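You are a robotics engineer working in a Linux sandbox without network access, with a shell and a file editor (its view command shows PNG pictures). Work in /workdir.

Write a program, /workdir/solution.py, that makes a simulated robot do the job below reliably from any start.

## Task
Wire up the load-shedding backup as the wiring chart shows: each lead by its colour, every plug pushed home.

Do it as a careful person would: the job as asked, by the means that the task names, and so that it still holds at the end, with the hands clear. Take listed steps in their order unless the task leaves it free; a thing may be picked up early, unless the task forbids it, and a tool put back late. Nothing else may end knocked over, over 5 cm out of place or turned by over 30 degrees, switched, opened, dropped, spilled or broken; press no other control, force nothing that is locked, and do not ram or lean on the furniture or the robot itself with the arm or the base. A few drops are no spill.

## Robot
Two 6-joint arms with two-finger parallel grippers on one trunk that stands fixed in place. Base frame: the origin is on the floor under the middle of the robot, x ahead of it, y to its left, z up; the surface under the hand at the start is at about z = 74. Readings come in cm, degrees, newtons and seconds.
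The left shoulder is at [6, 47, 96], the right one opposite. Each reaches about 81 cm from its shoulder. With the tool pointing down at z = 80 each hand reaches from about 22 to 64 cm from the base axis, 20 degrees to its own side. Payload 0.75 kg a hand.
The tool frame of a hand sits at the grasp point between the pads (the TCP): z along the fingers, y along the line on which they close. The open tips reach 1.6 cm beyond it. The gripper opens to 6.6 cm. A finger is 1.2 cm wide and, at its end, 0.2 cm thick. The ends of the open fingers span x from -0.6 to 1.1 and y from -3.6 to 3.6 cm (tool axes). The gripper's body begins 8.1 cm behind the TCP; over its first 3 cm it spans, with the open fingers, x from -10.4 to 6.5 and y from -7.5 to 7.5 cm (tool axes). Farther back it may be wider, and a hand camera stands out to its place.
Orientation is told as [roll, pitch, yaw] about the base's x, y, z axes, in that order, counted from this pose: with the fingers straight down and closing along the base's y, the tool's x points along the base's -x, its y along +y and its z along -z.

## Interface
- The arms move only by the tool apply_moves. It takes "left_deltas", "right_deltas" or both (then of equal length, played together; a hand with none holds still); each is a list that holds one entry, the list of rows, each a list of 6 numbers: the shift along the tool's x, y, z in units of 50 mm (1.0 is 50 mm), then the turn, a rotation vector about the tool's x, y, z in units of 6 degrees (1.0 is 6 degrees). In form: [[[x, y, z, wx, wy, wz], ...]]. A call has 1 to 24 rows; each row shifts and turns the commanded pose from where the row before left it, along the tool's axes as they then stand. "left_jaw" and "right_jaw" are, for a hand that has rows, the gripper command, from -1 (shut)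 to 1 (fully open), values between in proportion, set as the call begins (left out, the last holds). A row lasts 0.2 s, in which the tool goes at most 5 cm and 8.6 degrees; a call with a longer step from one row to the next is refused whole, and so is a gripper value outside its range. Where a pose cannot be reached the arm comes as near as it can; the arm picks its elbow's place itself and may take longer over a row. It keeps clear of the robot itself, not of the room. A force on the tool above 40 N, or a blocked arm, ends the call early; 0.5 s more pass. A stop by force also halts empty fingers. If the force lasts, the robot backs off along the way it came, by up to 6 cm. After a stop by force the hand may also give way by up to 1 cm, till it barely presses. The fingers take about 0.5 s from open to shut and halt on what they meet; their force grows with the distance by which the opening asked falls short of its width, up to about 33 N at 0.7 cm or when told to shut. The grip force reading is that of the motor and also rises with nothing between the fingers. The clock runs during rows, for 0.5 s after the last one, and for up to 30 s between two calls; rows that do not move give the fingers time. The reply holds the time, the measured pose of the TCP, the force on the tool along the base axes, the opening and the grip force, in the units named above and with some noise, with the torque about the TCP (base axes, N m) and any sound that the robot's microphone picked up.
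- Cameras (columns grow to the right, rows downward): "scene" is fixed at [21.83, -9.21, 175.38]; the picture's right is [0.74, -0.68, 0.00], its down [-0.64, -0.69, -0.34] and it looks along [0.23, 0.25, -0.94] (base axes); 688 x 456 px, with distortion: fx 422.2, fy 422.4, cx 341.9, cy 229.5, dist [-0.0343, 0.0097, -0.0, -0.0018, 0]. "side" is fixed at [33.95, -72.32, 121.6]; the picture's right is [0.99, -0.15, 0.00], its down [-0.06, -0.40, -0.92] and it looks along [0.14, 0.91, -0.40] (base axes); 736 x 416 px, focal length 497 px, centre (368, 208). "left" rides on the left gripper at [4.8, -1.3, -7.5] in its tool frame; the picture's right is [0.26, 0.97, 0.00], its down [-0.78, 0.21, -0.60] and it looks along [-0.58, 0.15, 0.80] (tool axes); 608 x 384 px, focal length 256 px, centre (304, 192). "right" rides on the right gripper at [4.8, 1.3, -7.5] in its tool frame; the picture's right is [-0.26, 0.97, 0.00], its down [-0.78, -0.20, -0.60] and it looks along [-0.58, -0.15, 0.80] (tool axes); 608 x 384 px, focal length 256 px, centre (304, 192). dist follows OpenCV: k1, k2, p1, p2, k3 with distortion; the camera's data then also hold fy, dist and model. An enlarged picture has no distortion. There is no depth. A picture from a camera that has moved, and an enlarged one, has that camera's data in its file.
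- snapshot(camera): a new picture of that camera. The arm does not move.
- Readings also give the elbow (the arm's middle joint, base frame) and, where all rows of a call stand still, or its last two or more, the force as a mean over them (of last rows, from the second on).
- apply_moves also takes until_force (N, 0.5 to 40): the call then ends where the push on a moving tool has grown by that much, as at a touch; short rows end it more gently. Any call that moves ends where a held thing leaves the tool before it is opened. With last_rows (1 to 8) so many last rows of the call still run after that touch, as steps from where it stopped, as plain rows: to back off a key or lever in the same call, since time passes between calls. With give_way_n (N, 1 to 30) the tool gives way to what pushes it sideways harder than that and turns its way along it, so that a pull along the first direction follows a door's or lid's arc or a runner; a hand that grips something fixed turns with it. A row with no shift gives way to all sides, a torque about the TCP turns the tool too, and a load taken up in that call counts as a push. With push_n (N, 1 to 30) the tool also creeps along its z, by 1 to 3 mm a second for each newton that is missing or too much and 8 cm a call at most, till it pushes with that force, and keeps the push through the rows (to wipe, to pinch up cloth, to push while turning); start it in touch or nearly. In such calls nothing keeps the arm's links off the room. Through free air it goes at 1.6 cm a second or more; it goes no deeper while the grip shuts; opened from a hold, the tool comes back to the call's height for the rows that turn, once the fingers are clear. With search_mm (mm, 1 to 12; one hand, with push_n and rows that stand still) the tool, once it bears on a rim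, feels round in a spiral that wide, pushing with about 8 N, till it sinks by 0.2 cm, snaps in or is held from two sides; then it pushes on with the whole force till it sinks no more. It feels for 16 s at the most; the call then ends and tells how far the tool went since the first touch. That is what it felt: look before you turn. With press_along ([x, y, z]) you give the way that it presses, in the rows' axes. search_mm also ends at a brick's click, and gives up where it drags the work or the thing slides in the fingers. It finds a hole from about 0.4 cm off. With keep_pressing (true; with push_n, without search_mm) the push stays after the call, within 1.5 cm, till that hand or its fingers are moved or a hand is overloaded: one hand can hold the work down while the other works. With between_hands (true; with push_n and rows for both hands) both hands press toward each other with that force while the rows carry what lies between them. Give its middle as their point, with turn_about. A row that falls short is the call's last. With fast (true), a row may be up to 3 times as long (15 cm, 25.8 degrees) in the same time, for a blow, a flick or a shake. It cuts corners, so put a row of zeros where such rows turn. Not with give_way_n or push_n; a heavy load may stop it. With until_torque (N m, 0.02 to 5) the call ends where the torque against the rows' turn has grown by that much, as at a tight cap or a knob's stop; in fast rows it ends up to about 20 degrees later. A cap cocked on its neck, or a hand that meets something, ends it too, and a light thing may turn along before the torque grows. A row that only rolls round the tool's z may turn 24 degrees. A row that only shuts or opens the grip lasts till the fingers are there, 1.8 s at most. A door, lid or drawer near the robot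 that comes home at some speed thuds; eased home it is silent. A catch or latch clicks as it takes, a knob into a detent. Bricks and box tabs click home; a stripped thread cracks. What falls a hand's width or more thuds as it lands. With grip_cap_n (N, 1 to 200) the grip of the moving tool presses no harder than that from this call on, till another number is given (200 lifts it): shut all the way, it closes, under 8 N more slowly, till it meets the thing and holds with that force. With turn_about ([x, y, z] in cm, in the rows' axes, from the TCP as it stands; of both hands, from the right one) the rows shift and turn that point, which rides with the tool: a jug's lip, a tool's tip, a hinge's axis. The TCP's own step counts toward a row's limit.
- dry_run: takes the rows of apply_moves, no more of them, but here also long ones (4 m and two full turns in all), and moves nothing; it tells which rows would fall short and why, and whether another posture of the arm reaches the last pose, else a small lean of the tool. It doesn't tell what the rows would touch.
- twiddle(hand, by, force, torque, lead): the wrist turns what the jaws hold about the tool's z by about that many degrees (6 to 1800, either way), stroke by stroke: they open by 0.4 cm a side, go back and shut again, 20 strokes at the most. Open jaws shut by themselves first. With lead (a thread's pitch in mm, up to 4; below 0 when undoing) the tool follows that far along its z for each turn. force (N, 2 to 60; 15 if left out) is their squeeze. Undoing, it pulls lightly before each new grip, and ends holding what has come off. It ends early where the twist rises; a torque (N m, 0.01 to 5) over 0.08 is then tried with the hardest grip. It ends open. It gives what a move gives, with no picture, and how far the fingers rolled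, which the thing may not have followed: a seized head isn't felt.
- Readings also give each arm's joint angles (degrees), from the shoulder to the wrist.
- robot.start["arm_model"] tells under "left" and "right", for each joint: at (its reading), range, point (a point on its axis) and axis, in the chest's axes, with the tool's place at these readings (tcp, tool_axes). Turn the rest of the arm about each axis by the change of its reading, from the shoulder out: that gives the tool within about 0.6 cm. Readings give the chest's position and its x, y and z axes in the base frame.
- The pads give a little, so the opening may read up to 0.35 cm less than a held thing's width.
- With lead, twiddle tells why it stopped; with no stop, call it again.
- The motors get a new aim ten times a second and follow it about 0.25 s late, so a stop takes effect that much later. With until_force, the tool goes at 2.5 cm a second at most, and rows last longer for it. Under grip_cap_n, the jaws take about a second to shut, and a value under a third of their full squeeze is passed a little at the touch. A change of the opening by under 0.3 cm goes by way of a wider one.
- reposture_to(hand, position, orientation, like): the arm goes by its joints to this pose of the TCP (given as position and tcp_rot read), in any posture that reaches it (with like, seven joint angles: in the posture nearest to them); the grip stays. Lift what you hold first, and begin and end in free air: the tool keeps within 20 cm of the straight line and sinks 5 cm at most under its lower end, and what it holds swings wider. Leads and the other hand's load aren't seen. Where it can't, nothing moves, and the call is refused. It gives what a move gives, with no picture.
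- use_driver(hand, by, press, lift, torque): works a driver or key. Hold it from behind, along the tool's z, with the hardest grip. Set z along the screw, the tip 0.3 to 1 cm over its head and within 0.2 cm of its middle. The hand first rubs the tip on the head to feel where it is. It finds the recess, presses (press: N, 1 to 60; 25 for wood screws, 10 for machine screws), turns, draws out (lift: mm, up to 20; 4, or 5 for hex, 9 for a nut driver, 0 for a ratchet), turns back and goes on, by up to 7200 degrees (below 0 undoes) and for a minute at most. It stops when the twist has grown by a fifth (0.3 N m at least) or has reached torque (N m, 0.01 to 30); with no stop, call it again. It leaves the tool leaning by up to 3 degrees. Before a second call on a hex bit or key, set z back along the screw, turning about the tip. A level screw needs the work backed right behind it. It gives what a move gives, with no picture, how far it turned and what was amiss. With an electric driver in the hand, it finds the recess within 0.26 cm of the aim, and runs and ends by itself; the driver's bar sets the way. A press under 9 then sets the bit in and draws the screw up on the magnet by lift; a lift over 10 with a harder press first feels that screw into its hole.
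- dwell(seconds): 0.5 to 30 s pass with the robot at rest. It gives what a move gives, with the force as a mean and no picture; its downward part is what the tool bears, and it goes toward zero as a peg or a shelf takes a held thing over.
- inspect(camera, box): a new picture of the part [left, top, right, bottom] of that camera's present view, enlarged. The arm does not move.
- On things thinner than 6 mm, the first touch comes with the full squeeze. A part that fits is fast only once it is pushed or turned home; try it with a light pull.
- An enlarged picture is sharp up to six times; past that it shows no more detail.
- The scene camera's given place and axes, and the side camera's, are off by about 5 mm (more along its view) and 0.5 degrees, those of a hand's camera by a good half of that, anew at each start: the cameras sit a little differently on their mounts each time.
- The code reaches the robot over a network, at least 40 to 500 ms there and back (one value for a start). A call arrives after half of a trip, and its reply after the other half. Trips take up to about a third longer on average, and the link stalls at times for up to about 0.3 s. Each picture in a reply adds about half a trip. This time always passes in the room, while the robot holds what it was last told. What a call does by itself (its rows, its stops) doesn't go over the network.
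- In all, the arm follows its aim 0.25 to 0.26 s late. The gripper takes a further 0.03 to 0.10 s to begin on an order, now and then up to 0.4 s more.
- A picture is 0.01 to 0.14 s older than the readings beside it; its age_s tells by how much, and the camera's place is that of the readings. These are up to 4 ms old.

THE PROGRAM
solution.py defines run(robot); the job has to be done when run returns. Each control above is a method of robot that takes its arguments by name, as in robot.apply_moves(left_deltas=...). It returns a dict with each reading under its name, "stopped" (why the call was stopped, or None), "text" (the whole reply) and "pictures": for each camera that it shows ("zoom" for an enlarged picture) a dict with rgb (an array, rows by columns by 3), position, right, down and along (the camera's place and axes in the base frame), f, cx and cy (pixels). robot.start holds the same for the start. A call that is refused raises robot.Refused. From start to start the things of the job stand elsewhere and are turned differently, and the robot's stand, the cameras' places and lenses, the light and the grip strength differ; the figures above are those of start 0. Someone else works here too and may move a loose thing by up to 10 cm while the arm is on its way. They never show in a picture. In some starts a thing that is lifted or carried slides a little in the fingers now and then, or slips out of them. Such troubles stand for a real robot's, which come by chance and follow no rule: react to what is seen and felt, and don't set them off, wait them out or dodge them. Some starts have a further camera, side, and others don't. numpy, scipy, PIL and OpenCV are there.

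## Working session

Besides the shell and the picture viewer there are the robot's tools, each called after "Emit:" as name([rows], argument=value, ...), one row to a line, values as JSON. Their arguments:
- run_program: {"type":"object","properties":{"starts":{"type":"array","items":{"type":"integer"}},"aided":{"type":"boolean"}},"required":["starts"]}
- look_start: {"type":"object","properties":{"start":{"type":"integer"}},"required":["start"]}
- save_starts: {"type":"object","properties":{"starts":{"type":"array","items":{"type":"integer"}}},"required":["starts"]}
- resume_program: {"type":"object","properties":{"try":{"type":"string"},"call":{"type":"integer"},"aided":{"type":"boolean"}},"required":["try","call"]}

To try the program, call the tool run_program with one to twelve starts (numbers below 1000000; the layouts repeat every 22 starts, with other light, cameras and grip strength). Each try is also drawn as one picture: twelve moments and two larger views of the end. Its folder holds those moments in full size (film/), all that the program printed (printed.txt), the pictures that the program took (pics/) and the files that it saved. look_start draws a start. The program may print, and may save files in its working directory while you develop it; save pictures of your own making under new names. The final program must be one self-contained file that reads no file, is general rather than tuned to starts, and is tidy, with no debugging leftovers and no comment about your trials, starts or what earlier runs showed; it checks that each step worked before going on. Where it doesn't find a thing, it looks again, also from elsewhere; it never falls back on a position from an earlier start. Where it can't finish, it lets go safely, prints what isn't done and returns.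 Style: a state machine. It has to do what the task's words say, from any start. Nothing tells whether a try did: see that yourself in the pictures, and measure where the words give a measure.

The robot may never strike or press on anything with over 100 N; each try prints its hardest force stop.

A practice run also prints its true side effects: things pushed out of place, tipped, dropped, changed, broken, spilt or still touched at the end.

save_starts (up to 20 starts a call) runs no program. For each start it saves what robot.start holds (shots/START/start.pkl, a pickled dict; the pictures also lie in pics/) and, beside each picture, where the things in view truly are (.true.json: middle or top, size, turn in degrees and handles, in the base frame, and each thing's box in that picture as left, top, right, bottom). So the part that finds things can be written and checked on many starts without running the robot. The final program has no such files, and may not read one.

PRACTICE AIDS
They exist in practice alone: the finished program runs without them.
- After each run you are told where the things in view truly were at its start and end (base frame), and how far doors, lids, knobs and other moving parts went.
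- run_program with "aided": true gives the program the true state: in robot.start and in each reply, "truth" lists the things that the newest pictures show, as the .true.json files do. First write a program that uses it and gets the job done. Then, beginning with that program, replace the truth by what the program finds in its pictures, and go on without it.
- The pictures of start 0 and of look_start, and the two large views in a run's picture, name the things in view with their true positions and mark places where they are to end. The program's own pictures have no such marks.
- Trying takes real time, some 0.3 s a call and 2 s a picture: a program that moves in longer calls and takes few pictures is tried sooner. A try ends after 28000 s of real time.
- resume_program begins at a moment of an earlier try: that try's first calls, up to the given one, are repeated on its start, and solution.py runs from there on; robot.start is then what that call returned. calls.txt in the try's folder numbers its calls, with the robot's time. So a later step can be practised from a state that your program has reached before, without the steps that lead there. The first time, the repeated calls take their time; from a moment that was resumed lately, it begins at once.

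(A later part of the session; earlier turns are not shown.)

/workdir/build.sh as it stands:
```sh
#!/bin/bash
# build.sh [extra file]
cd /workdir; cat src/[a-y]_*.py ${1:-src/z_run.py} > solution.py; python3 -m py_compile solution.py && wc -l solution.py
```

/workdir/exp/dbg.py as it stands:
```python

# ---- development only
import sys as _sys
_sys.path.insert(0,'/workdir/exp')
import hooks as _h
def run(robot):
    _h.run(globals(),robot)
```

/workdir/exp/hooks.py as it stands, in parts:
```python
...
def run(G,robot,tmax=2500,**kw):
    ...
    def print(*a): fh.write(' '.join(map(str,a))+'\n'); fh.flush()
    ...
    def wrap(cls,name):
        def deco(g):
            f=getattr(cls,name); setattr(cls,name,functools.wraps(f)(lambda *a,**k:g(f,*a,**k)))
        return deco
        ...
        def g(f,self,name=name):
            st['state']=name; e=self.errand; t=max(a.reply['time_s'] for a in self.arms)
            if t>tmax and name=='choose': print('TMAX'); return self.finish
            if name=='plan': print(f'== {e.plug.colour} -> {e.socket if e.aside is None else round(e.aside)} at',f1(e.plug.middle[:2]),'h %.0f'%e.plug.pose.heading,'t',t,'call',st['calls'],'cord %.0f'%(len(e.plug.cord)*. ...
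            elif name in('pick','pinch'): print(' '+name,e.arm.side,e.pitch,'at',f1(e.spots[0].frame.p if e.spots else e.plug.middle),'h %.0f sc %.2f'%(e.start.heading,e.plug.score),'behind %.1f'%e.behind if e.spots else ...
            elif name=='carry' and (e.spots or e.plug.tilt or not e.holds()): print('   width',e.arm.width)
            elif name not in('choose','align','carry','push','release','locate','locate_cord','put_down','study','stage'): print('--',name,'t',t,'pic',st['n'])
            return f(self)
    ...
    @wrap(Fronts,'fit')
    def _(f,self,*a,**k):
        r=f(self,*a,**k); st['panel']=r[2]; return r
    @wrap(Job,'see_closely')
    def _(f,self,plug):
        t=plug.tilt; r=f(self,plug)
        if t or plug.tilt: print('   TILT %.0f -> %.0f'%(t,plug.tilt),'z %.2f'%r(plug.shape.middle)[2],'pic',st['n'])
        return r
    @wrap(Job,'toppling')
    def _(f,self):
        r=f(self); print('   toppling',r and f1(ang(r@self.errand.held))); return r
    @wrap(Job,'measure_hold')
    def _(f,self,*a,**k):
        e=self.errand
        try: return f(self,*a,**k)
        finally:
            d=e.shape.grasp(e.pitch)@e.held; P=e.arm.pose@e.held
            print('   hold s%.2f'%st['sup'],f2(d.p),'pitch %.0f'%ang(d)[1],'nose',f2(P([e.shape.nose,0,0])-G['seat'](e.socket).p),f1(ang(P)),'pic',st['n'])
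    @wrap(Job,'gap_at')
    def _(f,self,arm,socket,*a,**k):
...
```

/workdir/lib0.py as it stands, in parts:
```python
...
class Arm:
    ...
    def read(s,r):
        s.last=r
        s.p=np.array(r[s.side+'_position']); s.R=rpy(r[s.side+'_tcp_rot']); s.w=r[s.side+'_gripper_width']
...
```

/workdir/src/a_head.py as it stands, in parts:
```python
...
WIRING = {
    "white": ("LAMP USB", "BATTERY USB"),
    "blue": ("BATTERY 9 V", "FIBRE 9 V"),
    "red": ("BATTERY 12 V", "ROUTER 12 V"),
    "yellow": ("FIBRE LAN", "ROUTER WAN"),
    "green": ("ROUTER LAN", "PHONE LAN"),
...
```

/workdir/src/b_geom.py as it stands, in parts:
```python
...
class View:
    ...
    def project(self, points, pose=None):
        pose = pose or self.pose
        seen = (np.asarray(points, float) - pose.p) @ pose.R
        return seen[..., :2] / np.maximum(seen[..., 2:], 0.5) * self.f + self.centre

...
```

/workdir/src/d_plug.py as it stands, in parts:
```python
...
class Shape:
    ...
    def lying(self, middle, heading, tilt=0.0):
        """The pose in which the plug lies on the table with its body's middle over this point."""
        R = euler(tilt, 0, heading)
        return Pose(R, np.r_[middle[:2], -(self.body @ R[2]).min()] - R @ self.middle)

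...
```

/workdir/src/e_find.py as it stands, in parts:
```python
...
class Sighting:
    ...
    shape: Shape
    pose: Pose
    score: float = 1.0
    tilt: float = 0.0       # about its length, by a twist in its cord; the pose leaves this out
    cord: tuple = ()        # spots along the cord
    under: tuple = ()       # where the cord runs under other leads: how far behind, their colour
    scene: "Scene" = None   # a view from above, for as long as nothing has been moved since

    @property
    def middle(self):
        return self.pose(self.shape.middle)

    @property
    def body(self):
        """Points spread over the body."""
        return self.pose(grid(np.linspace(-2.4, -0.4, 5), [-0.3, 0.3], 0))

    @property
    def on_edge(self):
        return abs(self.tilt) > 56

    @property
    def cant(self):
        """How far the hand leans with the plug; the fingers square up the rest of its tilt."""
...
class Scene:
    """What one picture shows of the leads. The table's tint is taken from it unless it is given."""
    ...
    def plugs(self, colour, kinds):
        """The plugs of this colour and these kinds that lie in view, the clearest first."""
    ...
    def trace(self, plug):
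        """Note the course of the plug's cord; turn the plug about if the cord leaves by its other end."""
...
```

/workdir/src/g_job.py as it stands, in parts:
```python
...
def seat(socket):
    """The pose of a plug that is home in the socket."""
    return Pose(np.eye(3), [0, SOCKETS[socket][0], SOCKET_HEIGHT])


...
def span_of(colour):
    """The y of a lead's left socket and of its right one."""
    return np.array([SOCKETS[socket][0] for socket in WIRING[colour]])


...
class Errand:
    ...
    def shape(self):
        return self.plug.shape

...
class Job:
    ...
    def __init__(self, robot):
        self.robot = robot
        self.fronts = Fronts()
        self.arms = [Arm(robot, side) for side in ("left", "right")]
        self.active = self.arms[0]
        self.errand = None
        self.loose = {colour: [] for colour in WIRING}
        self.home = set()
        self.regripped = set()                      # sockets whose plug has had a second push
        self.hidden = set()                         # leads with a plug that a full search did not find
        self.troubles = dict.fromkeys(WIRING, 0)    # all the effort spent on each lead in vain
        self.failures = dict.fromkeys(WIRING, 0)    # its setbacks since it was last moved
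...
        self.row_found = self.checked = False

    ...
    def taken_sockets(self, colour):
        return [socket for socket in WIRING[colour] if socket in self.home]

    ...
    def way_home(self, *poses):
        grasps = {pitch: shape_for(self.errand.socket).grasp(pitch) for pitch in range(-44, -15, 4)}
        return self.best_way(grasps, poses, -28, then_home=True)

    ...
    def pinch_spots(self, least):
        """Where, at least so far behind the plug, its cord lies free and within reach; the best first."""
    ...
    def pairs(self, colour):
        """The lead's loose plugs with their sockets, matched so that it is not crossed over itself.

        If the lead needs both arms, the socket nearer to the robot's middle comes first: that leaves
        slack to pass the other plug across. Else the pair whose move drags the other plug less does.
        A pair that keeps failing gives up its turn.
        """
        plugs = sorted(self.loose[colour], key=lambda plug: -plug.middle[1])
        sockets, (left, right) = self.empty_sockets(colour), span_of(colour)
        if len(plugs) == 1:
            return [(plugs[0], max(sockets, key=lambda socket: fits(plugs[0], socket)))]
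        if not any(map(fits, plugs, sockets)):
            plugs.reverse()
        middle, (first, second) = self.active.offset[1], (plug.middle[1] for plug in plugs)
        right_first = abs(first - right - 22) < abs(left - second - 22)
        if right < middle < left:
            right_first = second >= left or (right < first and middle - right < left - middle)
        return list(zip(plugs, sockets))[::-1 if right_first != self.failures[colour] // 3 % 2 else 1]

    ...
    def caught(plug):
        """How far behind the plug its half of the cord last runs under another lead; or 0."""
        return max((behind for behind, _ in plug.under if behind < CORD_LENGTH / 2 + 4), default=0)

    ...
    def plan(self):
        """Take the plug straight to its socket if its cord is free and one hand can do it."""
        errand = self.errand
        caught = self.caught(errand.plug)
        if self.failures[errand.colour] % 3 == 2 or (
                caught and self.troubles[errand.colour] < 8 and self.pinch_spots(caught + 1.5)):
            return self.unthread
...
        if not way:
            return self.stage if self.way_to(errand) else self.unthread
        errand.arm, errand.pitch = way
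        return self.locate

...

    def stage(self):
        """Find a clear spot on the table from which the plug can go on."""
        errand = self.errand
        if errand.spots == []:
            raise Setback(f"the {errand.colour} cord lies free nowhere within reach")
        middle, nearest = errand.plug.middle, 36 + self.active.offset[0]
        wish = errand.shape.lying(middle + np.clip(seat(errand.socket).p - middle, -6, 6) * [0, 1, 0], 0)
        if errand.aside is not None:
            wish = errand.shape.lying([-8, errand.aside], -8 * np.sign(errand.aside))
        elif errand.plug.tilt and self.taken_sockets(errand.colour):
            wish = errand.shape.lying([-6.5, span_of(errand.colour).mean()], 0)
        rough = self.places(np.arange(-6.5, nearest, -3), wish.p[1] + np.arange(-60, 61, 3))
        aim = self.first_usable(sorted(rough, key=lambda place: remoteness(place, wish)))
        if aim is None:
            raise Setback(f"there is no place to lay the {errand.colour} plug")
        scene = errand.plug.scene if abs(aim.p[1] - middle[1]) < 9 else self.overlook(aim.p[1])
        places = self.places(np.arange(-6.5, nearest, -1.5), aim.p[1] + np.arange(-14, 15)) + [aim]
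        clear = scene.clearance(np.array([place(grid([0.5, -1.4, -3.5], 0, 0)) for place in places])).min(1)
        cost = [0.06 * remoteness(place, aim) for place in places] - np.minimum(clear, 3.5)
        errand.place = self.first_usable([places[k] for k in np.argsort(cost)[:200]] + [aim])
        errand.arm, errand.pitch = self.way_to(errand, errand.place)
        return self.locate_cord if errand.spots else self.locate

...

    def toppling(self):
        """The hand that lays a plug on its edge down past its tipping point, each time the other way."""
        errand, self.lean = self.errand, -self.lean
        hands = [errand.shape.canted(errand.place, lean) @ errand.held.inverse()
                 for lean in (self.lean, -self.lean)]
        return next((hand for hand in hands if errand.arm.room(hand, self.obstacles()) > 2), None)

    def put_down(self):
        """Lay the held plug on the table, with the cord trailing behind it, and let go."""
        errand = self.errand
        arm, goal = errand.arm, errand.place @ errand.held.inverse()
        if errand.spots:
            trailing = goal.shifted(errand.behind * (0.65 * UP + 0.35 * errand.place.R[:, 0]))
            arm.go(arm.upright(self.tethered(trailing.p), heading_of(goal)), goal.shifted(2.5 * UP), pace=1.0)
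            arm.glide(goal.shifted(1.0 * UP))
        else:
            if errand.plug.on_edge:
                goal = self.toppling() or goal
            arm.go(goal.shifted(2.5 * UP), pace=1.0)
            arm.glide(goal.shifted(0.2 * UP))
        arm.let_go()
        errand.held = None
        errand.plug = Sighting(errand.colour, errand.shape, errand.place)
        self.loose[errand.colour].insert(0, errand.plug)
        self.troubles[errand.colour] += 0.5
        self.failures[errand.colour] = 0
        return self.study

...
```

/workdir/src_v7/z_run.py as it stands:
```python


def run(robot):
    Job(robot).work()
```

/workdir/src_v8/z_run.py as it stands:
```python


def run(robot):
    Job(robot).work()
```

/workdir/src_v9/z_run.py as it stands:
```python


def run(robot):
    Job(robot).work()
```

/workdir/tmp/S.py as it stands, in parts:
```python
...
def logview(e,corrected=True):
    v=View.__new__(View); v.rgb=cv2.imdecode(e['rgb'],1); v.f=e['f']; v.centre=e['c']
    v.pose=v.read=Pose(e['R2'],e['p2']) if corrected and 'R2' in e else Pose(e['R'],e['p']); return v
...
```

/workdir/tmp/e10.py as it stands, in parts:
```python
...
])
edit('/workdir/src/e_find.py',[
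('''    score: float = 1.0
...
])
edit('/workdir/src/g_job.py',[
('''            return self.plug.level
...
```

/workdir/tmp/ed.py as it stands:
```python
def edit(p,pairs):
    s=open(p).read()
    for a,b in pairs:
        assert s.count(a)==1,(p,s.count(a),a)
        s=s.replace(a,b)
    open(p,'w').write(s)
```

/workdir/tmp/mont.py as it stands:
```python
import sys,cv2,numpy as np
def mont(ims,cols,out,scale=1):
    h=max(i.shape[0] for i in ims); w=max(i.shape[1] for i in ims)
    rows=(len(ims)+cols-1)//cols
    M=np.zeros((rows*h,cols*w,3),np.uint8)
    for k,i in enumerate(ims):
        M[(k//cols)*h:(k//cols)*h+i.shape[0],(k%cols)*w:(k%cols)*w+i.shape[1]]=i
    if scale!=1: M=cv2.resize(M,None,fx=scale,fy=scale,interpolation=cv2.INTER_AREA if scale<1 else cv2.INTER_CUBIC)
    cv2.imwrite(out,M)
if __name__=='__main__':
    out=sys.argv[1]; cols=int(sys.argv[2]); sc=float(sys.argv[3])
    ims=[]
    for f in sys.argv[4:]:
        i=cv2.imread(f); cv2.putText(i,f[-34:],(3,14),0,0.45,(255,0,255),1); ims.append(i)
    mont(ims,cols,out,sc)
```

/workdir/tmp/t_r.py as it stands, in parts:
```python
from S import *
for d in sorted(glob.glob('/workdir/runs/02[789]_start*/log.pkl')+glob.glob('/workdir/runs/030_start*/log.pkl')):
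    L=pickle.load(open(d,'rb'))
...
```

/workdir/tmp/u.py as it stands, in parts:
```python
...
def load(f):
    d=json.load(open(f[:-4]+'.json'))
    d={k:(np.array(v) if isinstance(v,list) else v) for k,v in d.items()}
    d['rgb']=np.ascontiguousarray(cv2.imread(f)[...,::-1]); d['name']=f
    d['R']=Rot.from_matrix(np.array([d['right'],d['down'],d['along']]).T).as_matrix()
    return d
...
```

View /workdir/tmp/m.jpg

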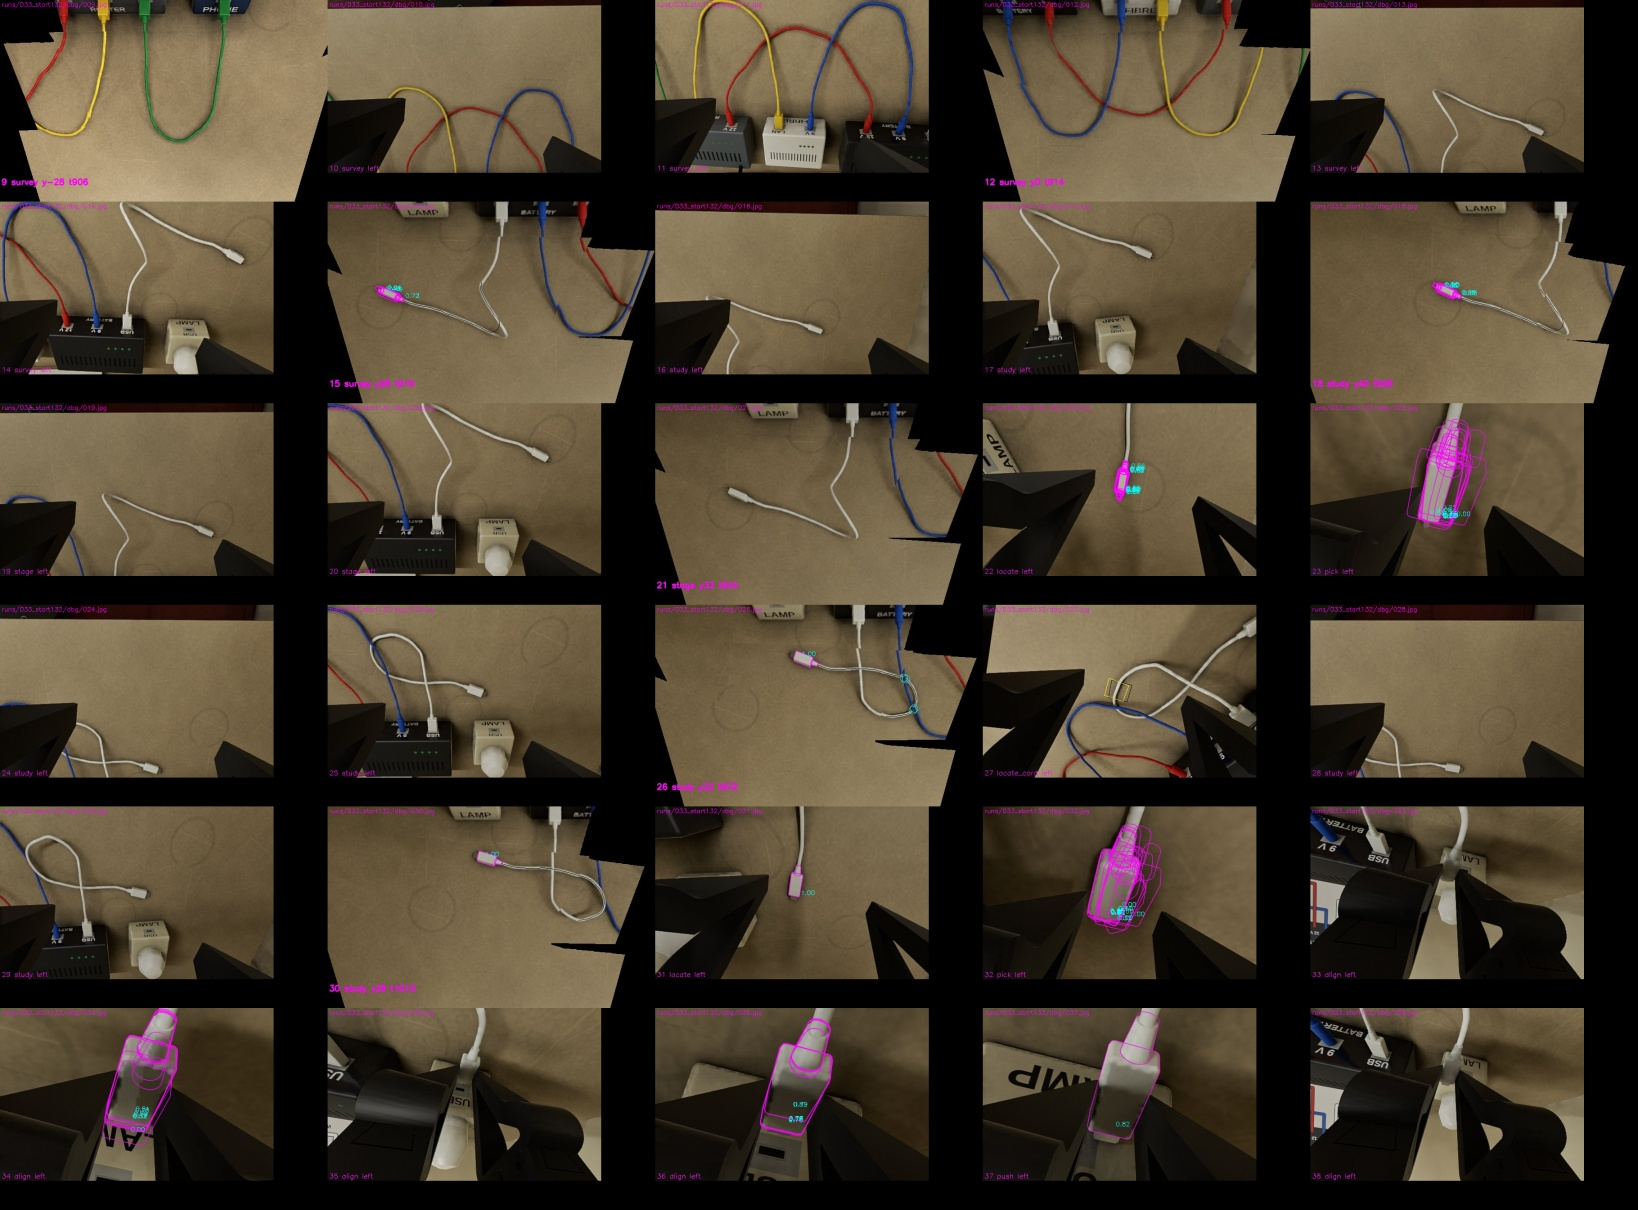

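Emit:
resume_program(try="030_start127", call=655)

```text
start 127: the program ran to its end; ended at 1216 s after 94 calls; force stops 1, the hardest at 40 N; side effects: none; picture: runs/034_start127/film.png
truly, at the start (base frame, cm): blue lead middle [37.7, 28.3, 74.2]; blue plug middle [49.2, 33.3, 74.6], turned -88.0 degrees; blue plug middle [49.5, 24.1, 74.6], turned -88.0 degrees; white lead middle [31.1, 4.1, 74.4]; white plug middle [41.6, 11.3, 74.4], turned -75.0 degrees; white plug middle [43.0, 2.5, 74.5], turned -74.0 degrees; red lead middle [31.2, -6.1, 74.4]; red plug middle [42.5, -3.6, 74.6], turned -103.0 degrees; red plug middle [42.8, -12.3, 74.6], turned -101.0 degrees; green lead middle [27.8, -24.5, 74.2]; green plug middle [38.2, -17.3, 74.6], turned -77.0 degrees; green plug middle [40.3, -26.3, 74.6], turned -77.0 degrees; yellow lead middle [30.2, -50.0, 74.3]; yellow plug middle [37.7, -39.9, 74.6], turned -58.0 degrees; yellow plug middle [42.6, -47.7, 74.6], turned -58.0 degrees
truly, at the end (base frame, cm): blue lead middle [41.6, 0.2, 75.7]; blue plug middle [52.6, 8.5, 77.7], turned -90.0 degrees; blue plug middle [52.6, -8.0, 77.8], turned -90.0 degrees; white lead middle [43.5, 18.6, 76.2]; white plug middle [52.5, 26.5, 77.8], turned 90.0 degrees; white plug middle [52.6, 14.5, 77.8], turned 90.0 degrees; red lead middle [44.0, -10.3, 76.9]; red plug middle [52.6, 2.5, 77.8], turned 91.0 degrees; red plug middle [52.6, -23.5, 77.8], turned 89.0 degrees; green lead middle [41.3, -41.0, 75.8]; green plug middle [52.8, -35.5, 77.8], turned -90.0 degrees; green plug middle [52.8, -47.0, 77.8], turned -90.0 degrees; yellow lead middle [41.5, -21.9, 76.4]; yellow plug middle [52.8, -14.0, 77.8], turned -90.0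 degrees; yellow plug middle [52.8, -29.5, 77.8], turned -90.0 degrees
```

Emit:
resume_program(try="031_start148", call=329)

```text
start 148: the program ran to its end; ended at 1126 s after 284 calls; force stops 0; side effects: none; picture: runs/035_start148/film.png
truly, at the start (base frame, cm): blue lead middle [30.2, 18.5, 74.2]; blue plug middle [41.4, 23.8, 74.6], turned -86.0 degrees; blue plug middle [42.2, 14.5, 74.6], turned -83.0 degrees; white lead middle [33.7, 11.0, 74.3]; white plug middle [43.3, 19.0, 74.4], turned -67.0 degrees; white plug middle [46.1, 10.3, 74.5], turned -75.0 degrees; red lead middle [34.7, 0.0, 74.2]; red plug middle [47.4, 1.3, 74.6], turned -105.0 degrees; red plug middle [44.4, -7.4, 74.6], turned -107.0 degrees; green lead middle [34.7, -11.6, 74.3]; green plug middle [47.0, -14.5, 74.6], turned -125.0 degrees; green plug middle [41.8, -22.0, 74.6], turned -125.0 degrees; yellow lead middle [36.5, -36.2, 74.3]; yellow plug middle [47.8, -30.6, 74.6], turned -85.0 degrees; yellow plug middle [48.6, -39.8, 74.6], turned -85.0 degrees
truly, at the end (base frame, cm): blue lead middle [30.3, 19.0, 74.2]; blue plug middle [41.4, 23.8, 74.6], turned -86.0 degrees; blue plug middle [42.4, 16.5, 74.6], turned -85.0 degrees; white lead middle [33.1, 33.4, 74.2]; white plug middle [44.3, 39.6, 74.4], turned -75.0 degrees; white plug middle [44.7, 30.6, 74.5], turned -84.0 degrees; red lead middle [42.9, -0.3, 75.8]; red plug middle [52.6, 12.5, 77.8], turned -90.0 degrees; red plug middle [52.6, -13.5, 77.7], turned -91.0 degrees; green lead middle [34.3, -50.6, 74.3]; green plug middle [44.5, -45.7, 74.6], turned -91.0 degrees; green plug middle [47.5, -55.5, 74.6], turned -99.0 degrees; yellow lead middle [39.8, -8.0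, 77.2]; yellow plug middle [52.8, -4.0, 77.8], turned 90.0 degrees; yellow plug middle [47.3, -17.4, 74.8], turned 160.0 degrees
```

```bash
cd /workdir; cat runs/034_start127/trace.txt runs/035_start148/trace.txt
```

```text
   unwound [0.01 -0.01 0.02 -0.00 -0.00 -0.00] lag [-0.01 0.01 -0.02 0.00 0.00 0.00] 1.5s None
   unwound [-0.01 0.00 0.00 0.00 0.00 0.00] lag [0.01 0.00 0.00 0.00 0.00 0.00] 2.4s None
-- find_row t 1071.1 pic 0
-- survey t 1087.6 pic 6
== white -> LAMP USB at [-13.2 43.9] h 63 t 1114.9 call 38 cord 16 under  pic 18
 pick left -16 at [-13.5 43.6 0.6] h 64 sc 1.00  SHIFT to [-5.1 32.5] h 0 pic 22
   close s0.51 [0.97 0.19 -0.75] [0.4 -2.6 1.2] pic 23
   TILT 90 -> 90 z 0.52 pic 23
   width 0.78
   toppling None
== white -> LAMP USB at [-6.9 34.3] h 71 t 1156.7 call 60 cord 18 under  pic 26
 pick left -28 at [-7.0 33.6 0.6] h 72 sc 1.00   pic 27
   close s0.91 [-0.10 0.02 0.27] [0.3 -4.9 0.2] pic 28
   bear n17 [-0.04 0.03 -0.07] pic 29
   hold s0.89 [0.14 -0.00 0.10] pitch -6 nose [-4.08 0.30 -0.41] [0.5 -5.5 0.4] pic 30
   bear n8 [-0.00 -0.03 0.08] pic 31
   hold s0.74 [0.14 0.00 0.03] pitch -5 nose [-1.32 -0.03 -0.13] [-0.0 2.0 0.1] pic 32
   press (20, 6) from [-0.15 -0.10 0.00] went [0.78 0.08 0.05] SNAP 6s q45 [-17.1  30.6]  
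   gap LAMP USB 0.05 n18 s0.88 pic 34
-- finish t 1212.8 pic 34
END t 1216.0 pics 34 cpu 25 home 10
   unwound [-0.01 0.00 -0.01 0.00 0.00 0.00] lag [0.01 0.00 0.01 0.00 0.00 0.00] 2.3s None
   unwound [-0.07 -0.06 0.07 -0.00 0.00 0.00] lag [0.07 0.06 -0.07 0.00 -0.00 -0.00] 3.4s None
-- find_row t 596.0 pic 0
-- survey t 615.8 pic 6
== yellow -> ROUTER WAN at [-9.8 -23.0] h -63 t 622.9 call 22 cord 19 under  pic 9
 pick right -28 at [-9.8 -23.8 0.0] h -63 sc 0.93   pic 10
   close s0.69 [0.05 -0.08 -0.14] [-3.2 -8.1 0.7] pic 11
   TILT 0 -> -89 z 0.93 pic 11
== yellow -> ROUTER WAN at [-9.8 -23.8] h -63 t 634.0 call 29 cord 19 under  pic 11
 pick right -8 at [-10.4 -23.4 0.7] h -64 sc 0.90  SHIFT to [-5.1 -16.8] h 0 pic 15
   close s0.73 [0.23 -0.01 -0.08] [-5.6 -2.2 0.2] pic 16
   TILT -89 -> 90 z 1.01 pic 16
   width 1.2
   toppling None
== yellow -> ROUTER WAN at [-7.0 -17.6] h -35 t 683.9 call 54 cord 25 under  pic 19
 pick right -28 at [-7.1 -17.8 0.5] h -36 sc 0.91   pic 20
   close s0.78 [0.40 0.00 -0.14] [-2.4 -7.8 -0.5] pic 21
   TILT 0 -> -90 z 1.01 pic 21
== yellow -> ROUTER WAN at [-7.1 -17.8] h -36 t 695.9 call 60 cord 25 under  pic 21
 pick right -8 at [-7.4 -17.8 0.7] h -37 sc 0.94  SHIFT to [-12.6 -18.8] h 0 pic 22
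   close s0.77 [0.23 0.01 -0.17] [-6.0 -1.9 -0.6] pic 23
   TILT -90 -> 89 z 0.90 pic 23
   width 1.2
   toppling [-48.0 0.0 0.0]
== yellow -> ROUTER WAN at [-14.5 -18.6] h -65 t 736.9 call 80 cord 25 under  pic 26
 pick right -28 at [-14.8 -18.5 0.8] h -66 sc 0.92   pic 27
   close s0.72 [0.77 -0.07 -0.55] [-0.6 -3.1 1.6] pic 28
   TILT 0 -> -88 z 0.77 pic 28
== yellow -> ROUTER WAN at [-14.8 -18.5] h -66 t 750.3 call 88 cord 25 under  pic 28
 pick right -8 at [-14.9 -18.6 0.7] h -64 sc 0.89  SHIFT to [-5.1 -15.8] h 0 pic 29
   close s0.78 [0.11 -0.01 -0.09] [-6.6 -2.6 0.1] pic 30
   TILT -88 -> 89 z 0.90 pic 30
   width 1.2
   toppling None
== yellow -> ROUTER WAN at [-6.8 -16.5] h -23 t 794.0 call 110 cord 25 under  pic 33
 pick right -28 at [-6.8 -16.5 0.5] h -23 sc 0.89   pic 34
   close s0.81 [0.46 0.01 -0.16] [-1.7 -7.2 0.2] pic 35
   TILT 0 -> -90 z 0.98 pic 35
== yellow -> ROUTER WAN at [-6.8 -16.5] h -23 t 806.3 call 116 cord 25 under  pic 35
 pick right -8 at [-6.5 -16.6 -0.2] h -23 sc 0.88  SHIFT to [-8.1 -20.8] h 0 pic 36
   close s0.80 [-0.27 0.04 -0.12] [-6.3 -3.2 -0.1] pic 37
   TILT -90 -> 86 z 1.12 pic 37
   width 1.2
   toppling None
== yellow -> ROUTER WAN at [-10.3 -21.7] h -39 t 844.7 call 137 cord 25 under  pic 40
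 pick right -28 at [-10.3 -21.7 0.5] h -39 sc 0.89   pic 41
   close s0.80 [0.36 0.03 -0.10] [-2.3 -7.0 -0.1] pic 42
   TILT 0 -> 89 z 0.99 pic 42
== yellow -> ROUTER WAN at [-10.3 -21.7] h -39 t 855.5 call 143 cord 25 under  pic 42
 pick right -8 at [-10.5 -22.0 -0.1] h -42 sc 0.94  SHIFT to [-6.6 -15.8] h 0 pic 46
   close s0.79 [-0.17 -0.02 -0.13] [-6.2 -2.1 0.3] pic 47
   TILT 89 -> 89 z 0.88 pic 47
   width 1.2
   toppling None
== yellow -> ROUTER WAN at [-8.3 -16.6] h -29 t 901.6 call 167 cord 25 under  pic 50
 pick right -28 at [-8.6 -16.7 0.5] h -29 sc 0.91   pic 51
   close s0.81 [0.17 0.09 -0.01] [-4.5 -7.1 0.7] pic 52
   TILT 0 -> 90 z 0.99 pic 52
== yellow -> ROUTER WAN at [-8.6 -16.7] h -29 t 915.0 call 173 cord 25 under  pic 52
 pick right -8 at [-8.8 -16.9 0.3] h -31 sc 0.92  SHIFT to [-5.1 -21.8] h 0 pic 53
   close s0.77 [0.01 0.06 -0.14] [-5.9 -2.7 -0.4] pic 54
   TILT 90 -> 90 z 0.90 pic 54
   width 1.2
   toppling None
== yellow -> ROUTER WAN at [-7.0 -22.3] h -29 t 952.5 call 192 cord 25 under  pic 57
 pick right -28 at [-7.0 -22.3 0.5] h -30 sc 0.91   pic 58
   close s0.79 [0.41 0.03 -0.13] [-2.4 -6.6 -0.5] pic 59
   TILT 0 -> -90 z 1.03 pic 59
== yellow -> ROUTER WAN at [-7.0 -22.3] h -30 t 963.0 call 199 cord 25 under  pic 59
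 pick right -8 at [-7.2 -22.3 0.6] h -31 sc 0.91  SHIFT to [-6.7 -15.3] h -25 pic 63
   close s0.84 [0.52 -0.02 -0.45] [-3.6 3.1 -1.0] pic 64
   TILT -90 -> 90 z 0.96 pic 64
   width 1.2
   toppling None
== yellow -> ROUTER WAN at [-8.2 -15.5] h -46 t 1008.7 call 224 cord 18 under  pic 67
 pick right -28 at [-8.8 -15.3 1.1] h -46 sc 0.88   pic 68
   close s0.81 [0.41 0.06 0.24] [11.6 -2.8 -0.4] pic 69
   TILT 0 -> -74 z 1.11 pic 69
== yellow -> ROUTER WAN at [-8.8 -15.3] h -46 t 1023.3 call 231 cord 18 under  pic 69
 pick right -8 at [-8.8 -15.3 1.0] h -45 sc 0.89  SHIFT to [-14.1 -15.8] h 0 pic 70
   close s0.81 [0.04 0.05 0.37] [4.6 0.8 -0.2] pic 71
   TILT -74 -> -75 z 1.00 pic 71
   width 1.2
   toppling [-48.0 0.0 0.0]
== yellow -> ROUTER WAN at [-15.4 -15.7] h -60 t 1065.3 call 252 cord 25 under  pic 74
 pick right -28 at [-15.6 -15.9 0.4] h -60 sc 0.90   pic 75
   close s0.75 [0.29 -0.03 -0.15] [-1.6 -7.9 1.1] pic 76
   TILT 0 -> -90 z 0.87 pic 76
== yellow -> ROUTER WAN at [-15.6 -15.9] h -60 t 1078.0 call 259 cord 25 under  pic 76
 pick right -8 at [-15.8 -15.8 0.6] h -60 sc 0.95  SHIFT to [-5.1 -15.8] h 0 pic 77
   close s0.79 [0.07 0.00 -0.10] [-6.4 -2.2 0.2] pic 78
   TILT -90 -> 90 z 0.90 pic 78
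   width 1.2
   toppling None
TMAX
-- finish t 1120.5 pic 81
Not done: the yellow lead is not plugged into ROUTER WAN.
END t 1125.5 pics 81 cpu 52 home 9
```

```bash
cd /workdir; python3 tmp/mont.py tmp/m.jpg 5 0.45 $(for n in 009 011 019 021 026 028 033 040 050 057 067 069 074 076 081; do echo runs/035_start148/dbg/$n.jpg; done); ls runs/035_start148/film
```

```text
00_0s.png
01_46s.png
02_87s.png
03_132s.png
04_191s.png
05_268s.png
06_374s.png
07_523s.png
08_722s.png
09_845s.png
10_989s.png
11_1126s.png
```

View /workdir/tmp/m.jpg

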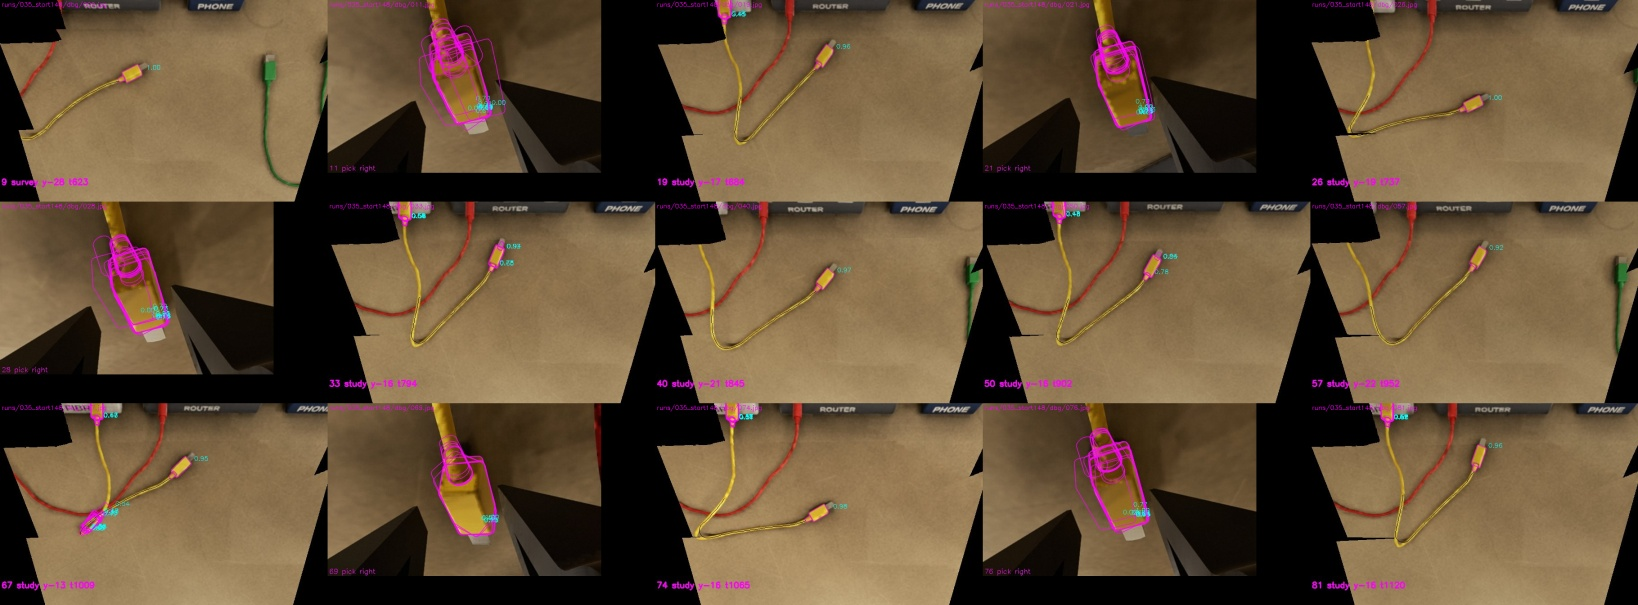

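```bash
cd /workdir && cat > tmp/e11.py <<'E'
import sys; sys.path.insert(0,'/workdir/tmp')
from ed import edit
s=open('/workdir/src/g_job.py').read()
a=s.index('    def toppling(self):'); b=s.index('    def put_down(self):')
open('/workdir/src/g_job.py','w').write(s[:a]+s[b:])
edit('/workdir/src/g_job.py',[
('''            if errand.plug.on_edge:
                goal = self.toppling() or goal
''',''),
('''        self.lean = 48                              # how the next plug on its edge is to be rolled over
''','''        self.twists = dict.fromkeys(WIRING, 0)      # how often a plug of it has been found on its edge
'''),
('''        caught = self.caught(errand.plug)
        if self.failures[errand.colour] % 3 == 2 or (
                caught and self.troubles[errand.colour] < 8 and self.pinch_spots(caught + 1.5)):
            return self.unthread
        way = errand.aside is None and not errand.plug.on_edge and self.way_home(errand.start)
''','''        colour, caught, on_edge = errand.colour, self.caught(errand.plug), errand.plug.on_edge
        self.twists[colour] += on_edge
        if (self.failures[colour] % 3 == 2 or (on_edge and self.twists[colour] % 2 == 0)
                or (caught and self.troubles[colour] < 8 and self.pinch_spots(caught + 1.5))):
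            return self.unthread
        way = errand.aside is None and not on_edge and self.way_home(errand.start)
'''),
('''        if not any(map(fits, plugs, sockets)):
            plugs.reverse()
''','''        if plugs[0].bend < plugs[1].bend - 100:
            plugs.reverse()
        if not any(map(fits, plugs, sockets)):
            plugs.reverse()
'''),
('''        middle, nearest = errand.plug.middle, 36 + self.active.offset[0]
        wish = errand.shape.lying(middle + np.clip(seat(errand.socket).p - middle, -6, 6) * [0, 1, 0], 0)
        if errand.aside is not None:
            wish = errand.shape.lying([-8, errand.aside], -8 * np.sign(errand.aside))
        elif errand.plug.tilt and self.taken_sockets(errand.colour):
            wish = errand.shape.lying([-6.5, span_of(errand.colour).mean()], 0)
''','''        middle, nearest, wish = errand.plug.middle, 36 + self.active.offset[0], self.wish()
'''),
('''    def stage(self):
''','''    def wish(self):
        """Where best to lay the plug; a twisted cord comes to rest with it near the lead's other plug."""
        errand = self.errand
        middle = errand.plug.middle
        if errand.aside is not None:
            return errand.shape.lying([-8, errand.aside], -8 * np.sign(errand.aside))
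        if errand.plug.tilt and not errand.spots and self.taken_sockets(errand.colour):
            return errand.shape.lying([-6.5, span_of(errand.colour).mean()], 0)
        return errand.shape.lying(middle + np.clip(seat(errand.socket).p - middle, -6, 6) * [0, 1, 0], 0)

    def stage(self):
'''),
])
edit('/workdir/src/e_find.py',[
('''    @property
    def on_edge(self):
''','''    @property
    def bend(self):
        """By how many degrees its cord turns: above 0 for the left plug of a lead laid out in a U."""
        return wrap(np.diff([spot.frame.heading for spot in self.cord])).sum()

    @property
    def on_edge(self):
'''),
])
edit('/workdir/exp/hooks.py',[
("""    @wrap(Job,'toppling')
    def _(f,self):
        r=f(self); print('   toppling',r and f1(ang(r@self.errand.held))); return r
""",""),
("""'cord %.0f'%(len(e.plug.cord)*.4),""","""'cord %.0f'%(len(e.plug.cord)*.4),'bends',[round(p.bend) for p in sorted(self.loose[e.colour],key=lambda p:-p.middle[1])],"""),
("""elif name=='carry' and""","""elif name=='push' and abs(e.goal.tilt)>1: print('   rolled %.0f'%e.goal.tilt)
            elif name=='carry' and"""),
])
E
python3 tmp/e11.py && ./build.sh && python3 tmp/unused.py
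cat > tmp/t_bend.py <<'E'
# the bend rule on earlier top views
from S import *
n=0; ims=[]
for d in sorted(glob.glob('/workdir/runs/029_start12[0-2]/log.pkl')+glob.glob('/workdir/runs/030_start*/log.pkl')):
    L=pickle.load(open(d,'rb')); out=[]
    for e in L:
        if e['state']!='top': continue
        v=logview(e); sc=Scene(v)
        for c in ('yellow','green'):
            if set(WIRING[c])&e['home']: continue
            P=sorted(sc.plugs(c,['network'])[:2],key=lambda p:-p.middle[1])
            if len(P)<2: continue
            for p in P:
                if abs(p.middle[1]-e['y'])<20: sc.trace(p)
            b=[round(p.bend) for p in P]; n+=1
            if b[0]-b[1]<60 and any(b):
                out.append((e['n'],c[0],b)); im=np.ascontiguousarray(v.rgb[...,::-1]).copy()
                for p in P:
                    if p.cord: cv2.polylines(im,[v.project([s.frame.p for s in p.cord]).round().astype(np.int32)],False,(0,0,0),1)
                cv2.putText(im,'%s %d %s %s'%(d.split('/')[3],e['n'],c,b),(3,400),0,.7,(255,0,255),2); ims.append(im)
    print(d.split('/')[3],out,flush=True)
print(n,len(ims))
if ims: mont(ims[:16],4,'/workdir/tmp/m.jpg',0.5)
E
cd tmp && time python3 t_bend.py; cd ..; python3 - <<'E'
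import os
c=[l.split() for l in open('/workdir/runs/031_start132/calls.txt')]
pc=[x for x in c if x[3] in('inspect','snapshot')]
p=sorted(f for f in os.listdir('/workdir/runs/031_start132/pics') if f.endswith('png') and not f.startswith('000'))
print(len(pc),len(p),[(f,x[0],x[1]) for f,x in zip(p,pc) if 755<int(f[:3])<790])
E
```

```text
1964 solution.py
never read: ['_', 'run']
long []
[]
029_start120 []
029_start121 [(26, 'g', [23, 0]), (48, 'y', [0, -15]), (65, 'g', [-198, 187]), (90, 'g', [-199, 0]), (101, 'g', [-199, 187]), (134, 'g', [-200, 187])]
029_start122 [(26, 'g', [8, 0])]
030_start110 [(162, 'y', [8, -30])]
030_start125 [(28, 'y', [0, -4]), (33, 'y', [0, -6])]
030_start126 [(11, 'g', [-1, -54])]
030_start127 [(12, 'g', [9, -19]), (39, 'y', [17, 0]), (39, 'g', [6, -21])]
030_start129 []
030_start131 [(45, 'y', [0, -57])]
135 15
283 283 [('758_zoom.png', '699', '1213.6'), ('760_zoom.png', '701', '1215.5'), ('762_zoom.png', '703', '1219.9'), ('763_zoom.png', '704', '1220.3'), ('767_zoom.png', '708', '1228.6'), ('768_zoom.png', '709', '1228.9'), ('776_zoom.png', '716', '1242.3'), ('778_zoom.png', '718', '1244.2'), ('780_zoom.png', '720', '1248.7'), ('781_zoom.png', '721', '1249.0'), ('785_zoom.png', '725', '1255.5'), ('786_zoom.png', '726', '1255.9')]
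real	3m2.684s
user	2m56.296s
sys	0m3.072s
```

View /workdir/tmp/m.jpg

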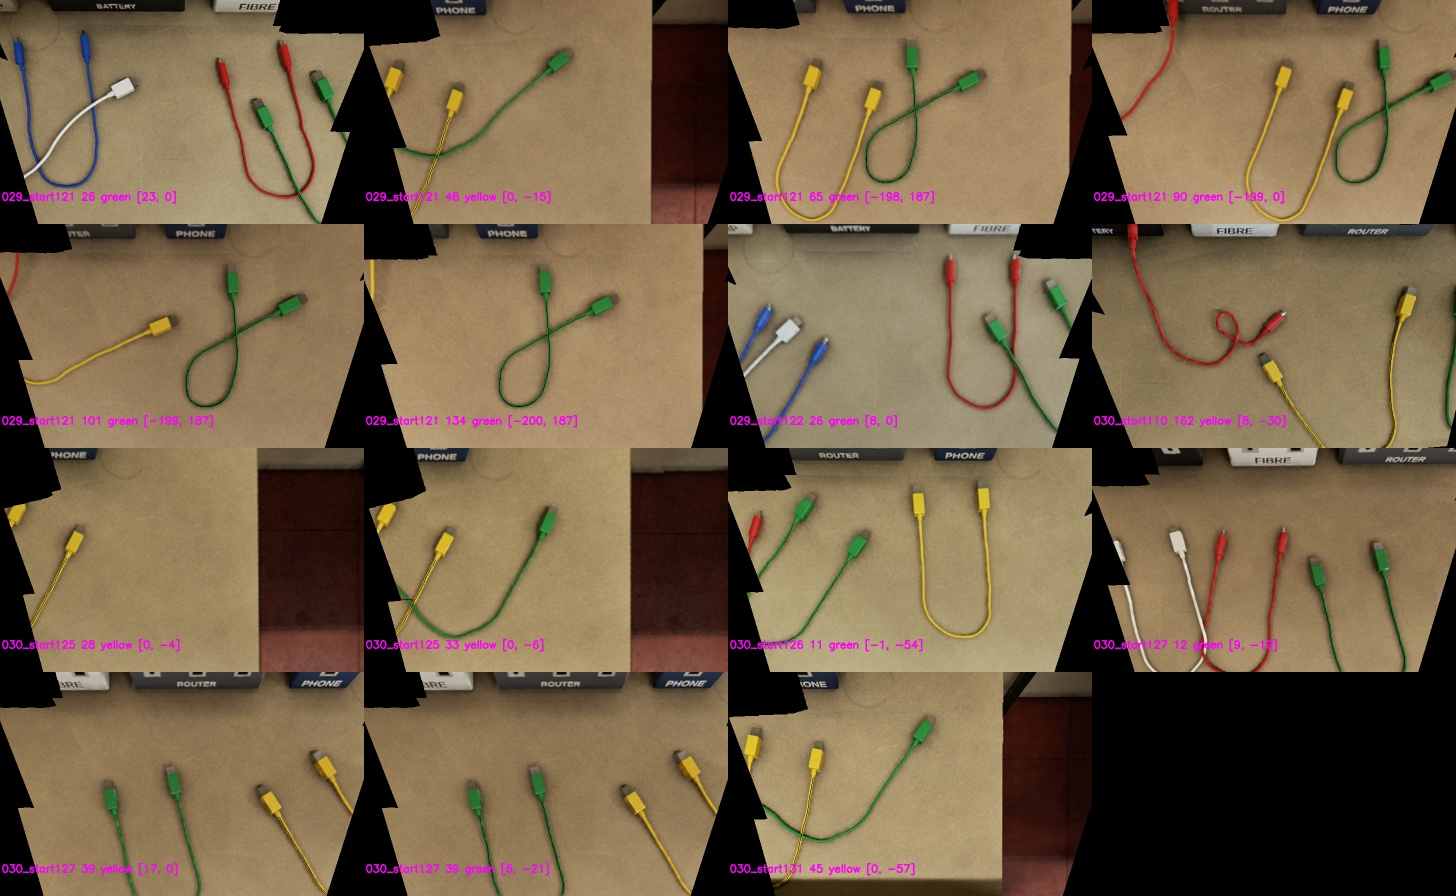

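```bash
cd /workdir && echo '[{"t":1213,"layout":0,"open":["LAMP USB"],"dur":300}]' > exp/res.json; ./build.sh exp/dbg.py; cp -r src src_v10
```

```text
1967 solution.py
```

Emit:
resume_program(try="031_start132", call=698)

```text
start 132: the program ran to its end; ended at 1524 s after 166 calls; force stops 1, the hardest at 40 N; side effects: none; picture: runs/036_start132/film.png
truly, at the start (base frame, cm): blue lead middle [36.6, 37.5, 74.2]; blue plug middle [47.6, 43.4, 74.6], turned -83.0 degrees; blue plug middle [48.7, 34.3, 74.6], turned -83.0 degrees; white lead middle [35.6, 20.7, 74.2]; white plug middle [44.6, 27.9, 74.4], turned -81.0 degrees; white plug middle [48.9, 19.3, 74.5], turned -75.0 degrees; red lead middle [29.7, 18.4, 74.3]; red plug middle [40.6, 23.7, 74.6], turned -85.0 degrees; red plug middle [41.7, 16.6, 74.6], turned -77.0 degrees; green lead middle [38.1, -7.3, 74.3]; green plug middle [49.1, -1.1, 74.6], turned -82.0 degrees; green plug middle [50.4, -10.2, 74.6], turned -82.0 degrees; yellow lead middle [36.9, -12.3, 74.3]; yellow plug middle [48.2, -6.5, 74.6], turned -84.0 degrees; yellow plug middle [49.1, -15.6, 74.6], turned -84.0 degrees
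truly, at the end (base frame, cm): blue lead middle [46.6, 20.0, 75.8]; blue plug middle [57.6, 28.5, 77.8], turned -90.0 degrees; blue plug middle [57.6, 12.0, 77.8], turned -90.0 degrees; white lead middle [45.8, 38.8, 76.5]; white plug middle [49.6, 51.5, 74.7], turned 41.0 degrees; white plug middle [57.6, 34.5, 77.8], turned 90.0 degrees; red lead middle [48.0, 9.4, 75.8]; red plug middle [57.6, 22.5, 77.8], turned -90.0 degrees; red plug middle [57.6, -3.6, 77.8], turned -87.0 degrees; green lead middle [46.3, -21.0, 75.8]; green plug middle [57.8, -15.5, 77.8], turned -90.0 degrees; green plug middle [57.8, -27.0, 77.8], turned -90.0 degrees; yellow lead middle [46.5, -1.6, 75.7]; yellow plug middle [57.8, 6.0, 77.8], turned -90.0 degrees; yellow plug middle [57.8, -9.5, 77.8], turned -90.0 degrees
```

```bash
cd /workdir; cat runs/036_start132/trace.txt
```

```text
   unwound [0.01 0.00 0.03 0.00 0.00 0.00] lag [-0.01 0.00 -0.03 0.00 0.00 0.00] 1.8s None
   unwound [0.00 0.00 -0.02 0.00 0.00 0.00] lag [0.00 0.00 0.02 0.00 0.00 0.00] 2.7s None
-- find_row t 1217.7 pic 0
-- survey t 1234.9 pic 6
== white -> LAMP USB at [-15.0 39.4] h 52 t 1254.0 call 32 cord 25 bends [180] under  pic 15
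 pick left -28 at [-15.3 38.4 1.0] h 51 sc 0.87   pic 16
   close s0.68 [-0.04 -0.46 0.34] [2.7 6.3 0.0] pic 17
   width 1.48
Setback: the fingers shut to 1.48 cm, not on the white lead.
-- recover t 1272.0 pic 17
== white -> LAMP USB at [-14.7 39.4] h 53 t 1281.0 call 47 cord 16 bends [39] under  pic 20
 pick left -28 at [-15.0 38.6 0.6] h 53 sc 1.00   pic 21
   close s0.62 [-0.01 -0.46 0.42] [6.4 -6.0 -1.9] pic 22
   TILT 0 -> -47 z 0.77 pic 22
== white -> LAMP USB at [-15.0 38.6] h 53 t 1293.2 call 53 cord 16 bends [39] under  pic 22
 pick left 0 at [-15.2 38.6 0.8] h 52 sc 0.87  SHIFT to [-5.1 30.5] h 0 pic 26
   close s0.87 [-0.27 -0.57 -0.08] [0.9 -2.4 2.2] pic 27
   TILT -47 -> 0 z 0.37 pic 27
   width 0.0
Setback: the fingers shut to 0.0 cm, not on the white lead.
-- recover t 1320.2 pic 27
== white -> LAMP USB at [-14.3 39.4] h 57 t 1329.5 call 75 cord 25 bends [174] under  pic 30
-- unthread t 1329.5 pic 30
   cord ('[0.00 0.24]', 'clutter 0.00') behind 6.2 pic 31
 pinch left -8 at [-17.0 35.3 0.2] h 57 sc 0.92 behind 6.2 SHIFT to [-9.6 33.5] h 0 pic 31
   width 0.3
== white -> LAMP USB at [-11.7 36.7] h 64 t 1366.1 call 94 cord 18 bends [19] under  pic 34
 pick left -28 at [-12.2 35.7 0.6] h 63 sc 1.00   pic 35
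   close s0.54 [0.69 -0.50 -0.22] [0.8 -2.3 -0.0] pic 36
   TILT 0 -> 90 z 0.67 pic 36
== white -> LAMP USB at [-12.2 35.7] h 63 t 1383.2 call 101 cord 18 bends [19] under  pic 36
 pick left -16 at [-12.1 36.0 0.8] h 63 sc 0.82  SHIFT to [-5.1 31.5] h 0 pic 37
   close s0.64 [0.78 -0.41 -0.94] [10.1 -6.4 -0.6] pic 38
   TILT 90 -> -81 z 0.50 pic 38
   width 0.78
== white -> LAMP USB at [-7.2 34.2] h 71 t 1424.5 call 121 cord 25 bends [-167] under [(17, 'blue'), (23, 'blue'), (24, 'blue')] pic 41
-- unthread t 1424.5 pic 41
   cord ('[0.00 -0.24]', 'clutter 0.00') behind 26.2 pic 45
 pinch left -8 at [-15.8 19.2 0.2] h 60 sc 1.00 behind 26.2 SHIFT to [-6.4 44.9] h 85 pic 45
   width 0.35
== white -> LAMP USB at [-5.6 35.5] h 49 t 1471.6 call 144 cord 20 bends [167] under  pic 48
-- unthread t 1471.6 pic 48
   cord ('[0.00 0.72]', 'clutter 0.00') behind 7.8 pic 49
 pinch left -8 at [-9.5 30.2 0.2] h 54 sc 0.89 behind 7.8 SHIFT to [-5.1 40.5] h 0 pic 49
   width 0.3
TMAX
-- finish t 1517.4 pic 52
Not done: the white lead is not plugged into LAMP USB.
END t 1523.6 pics 52 cpu 46 home 9
```

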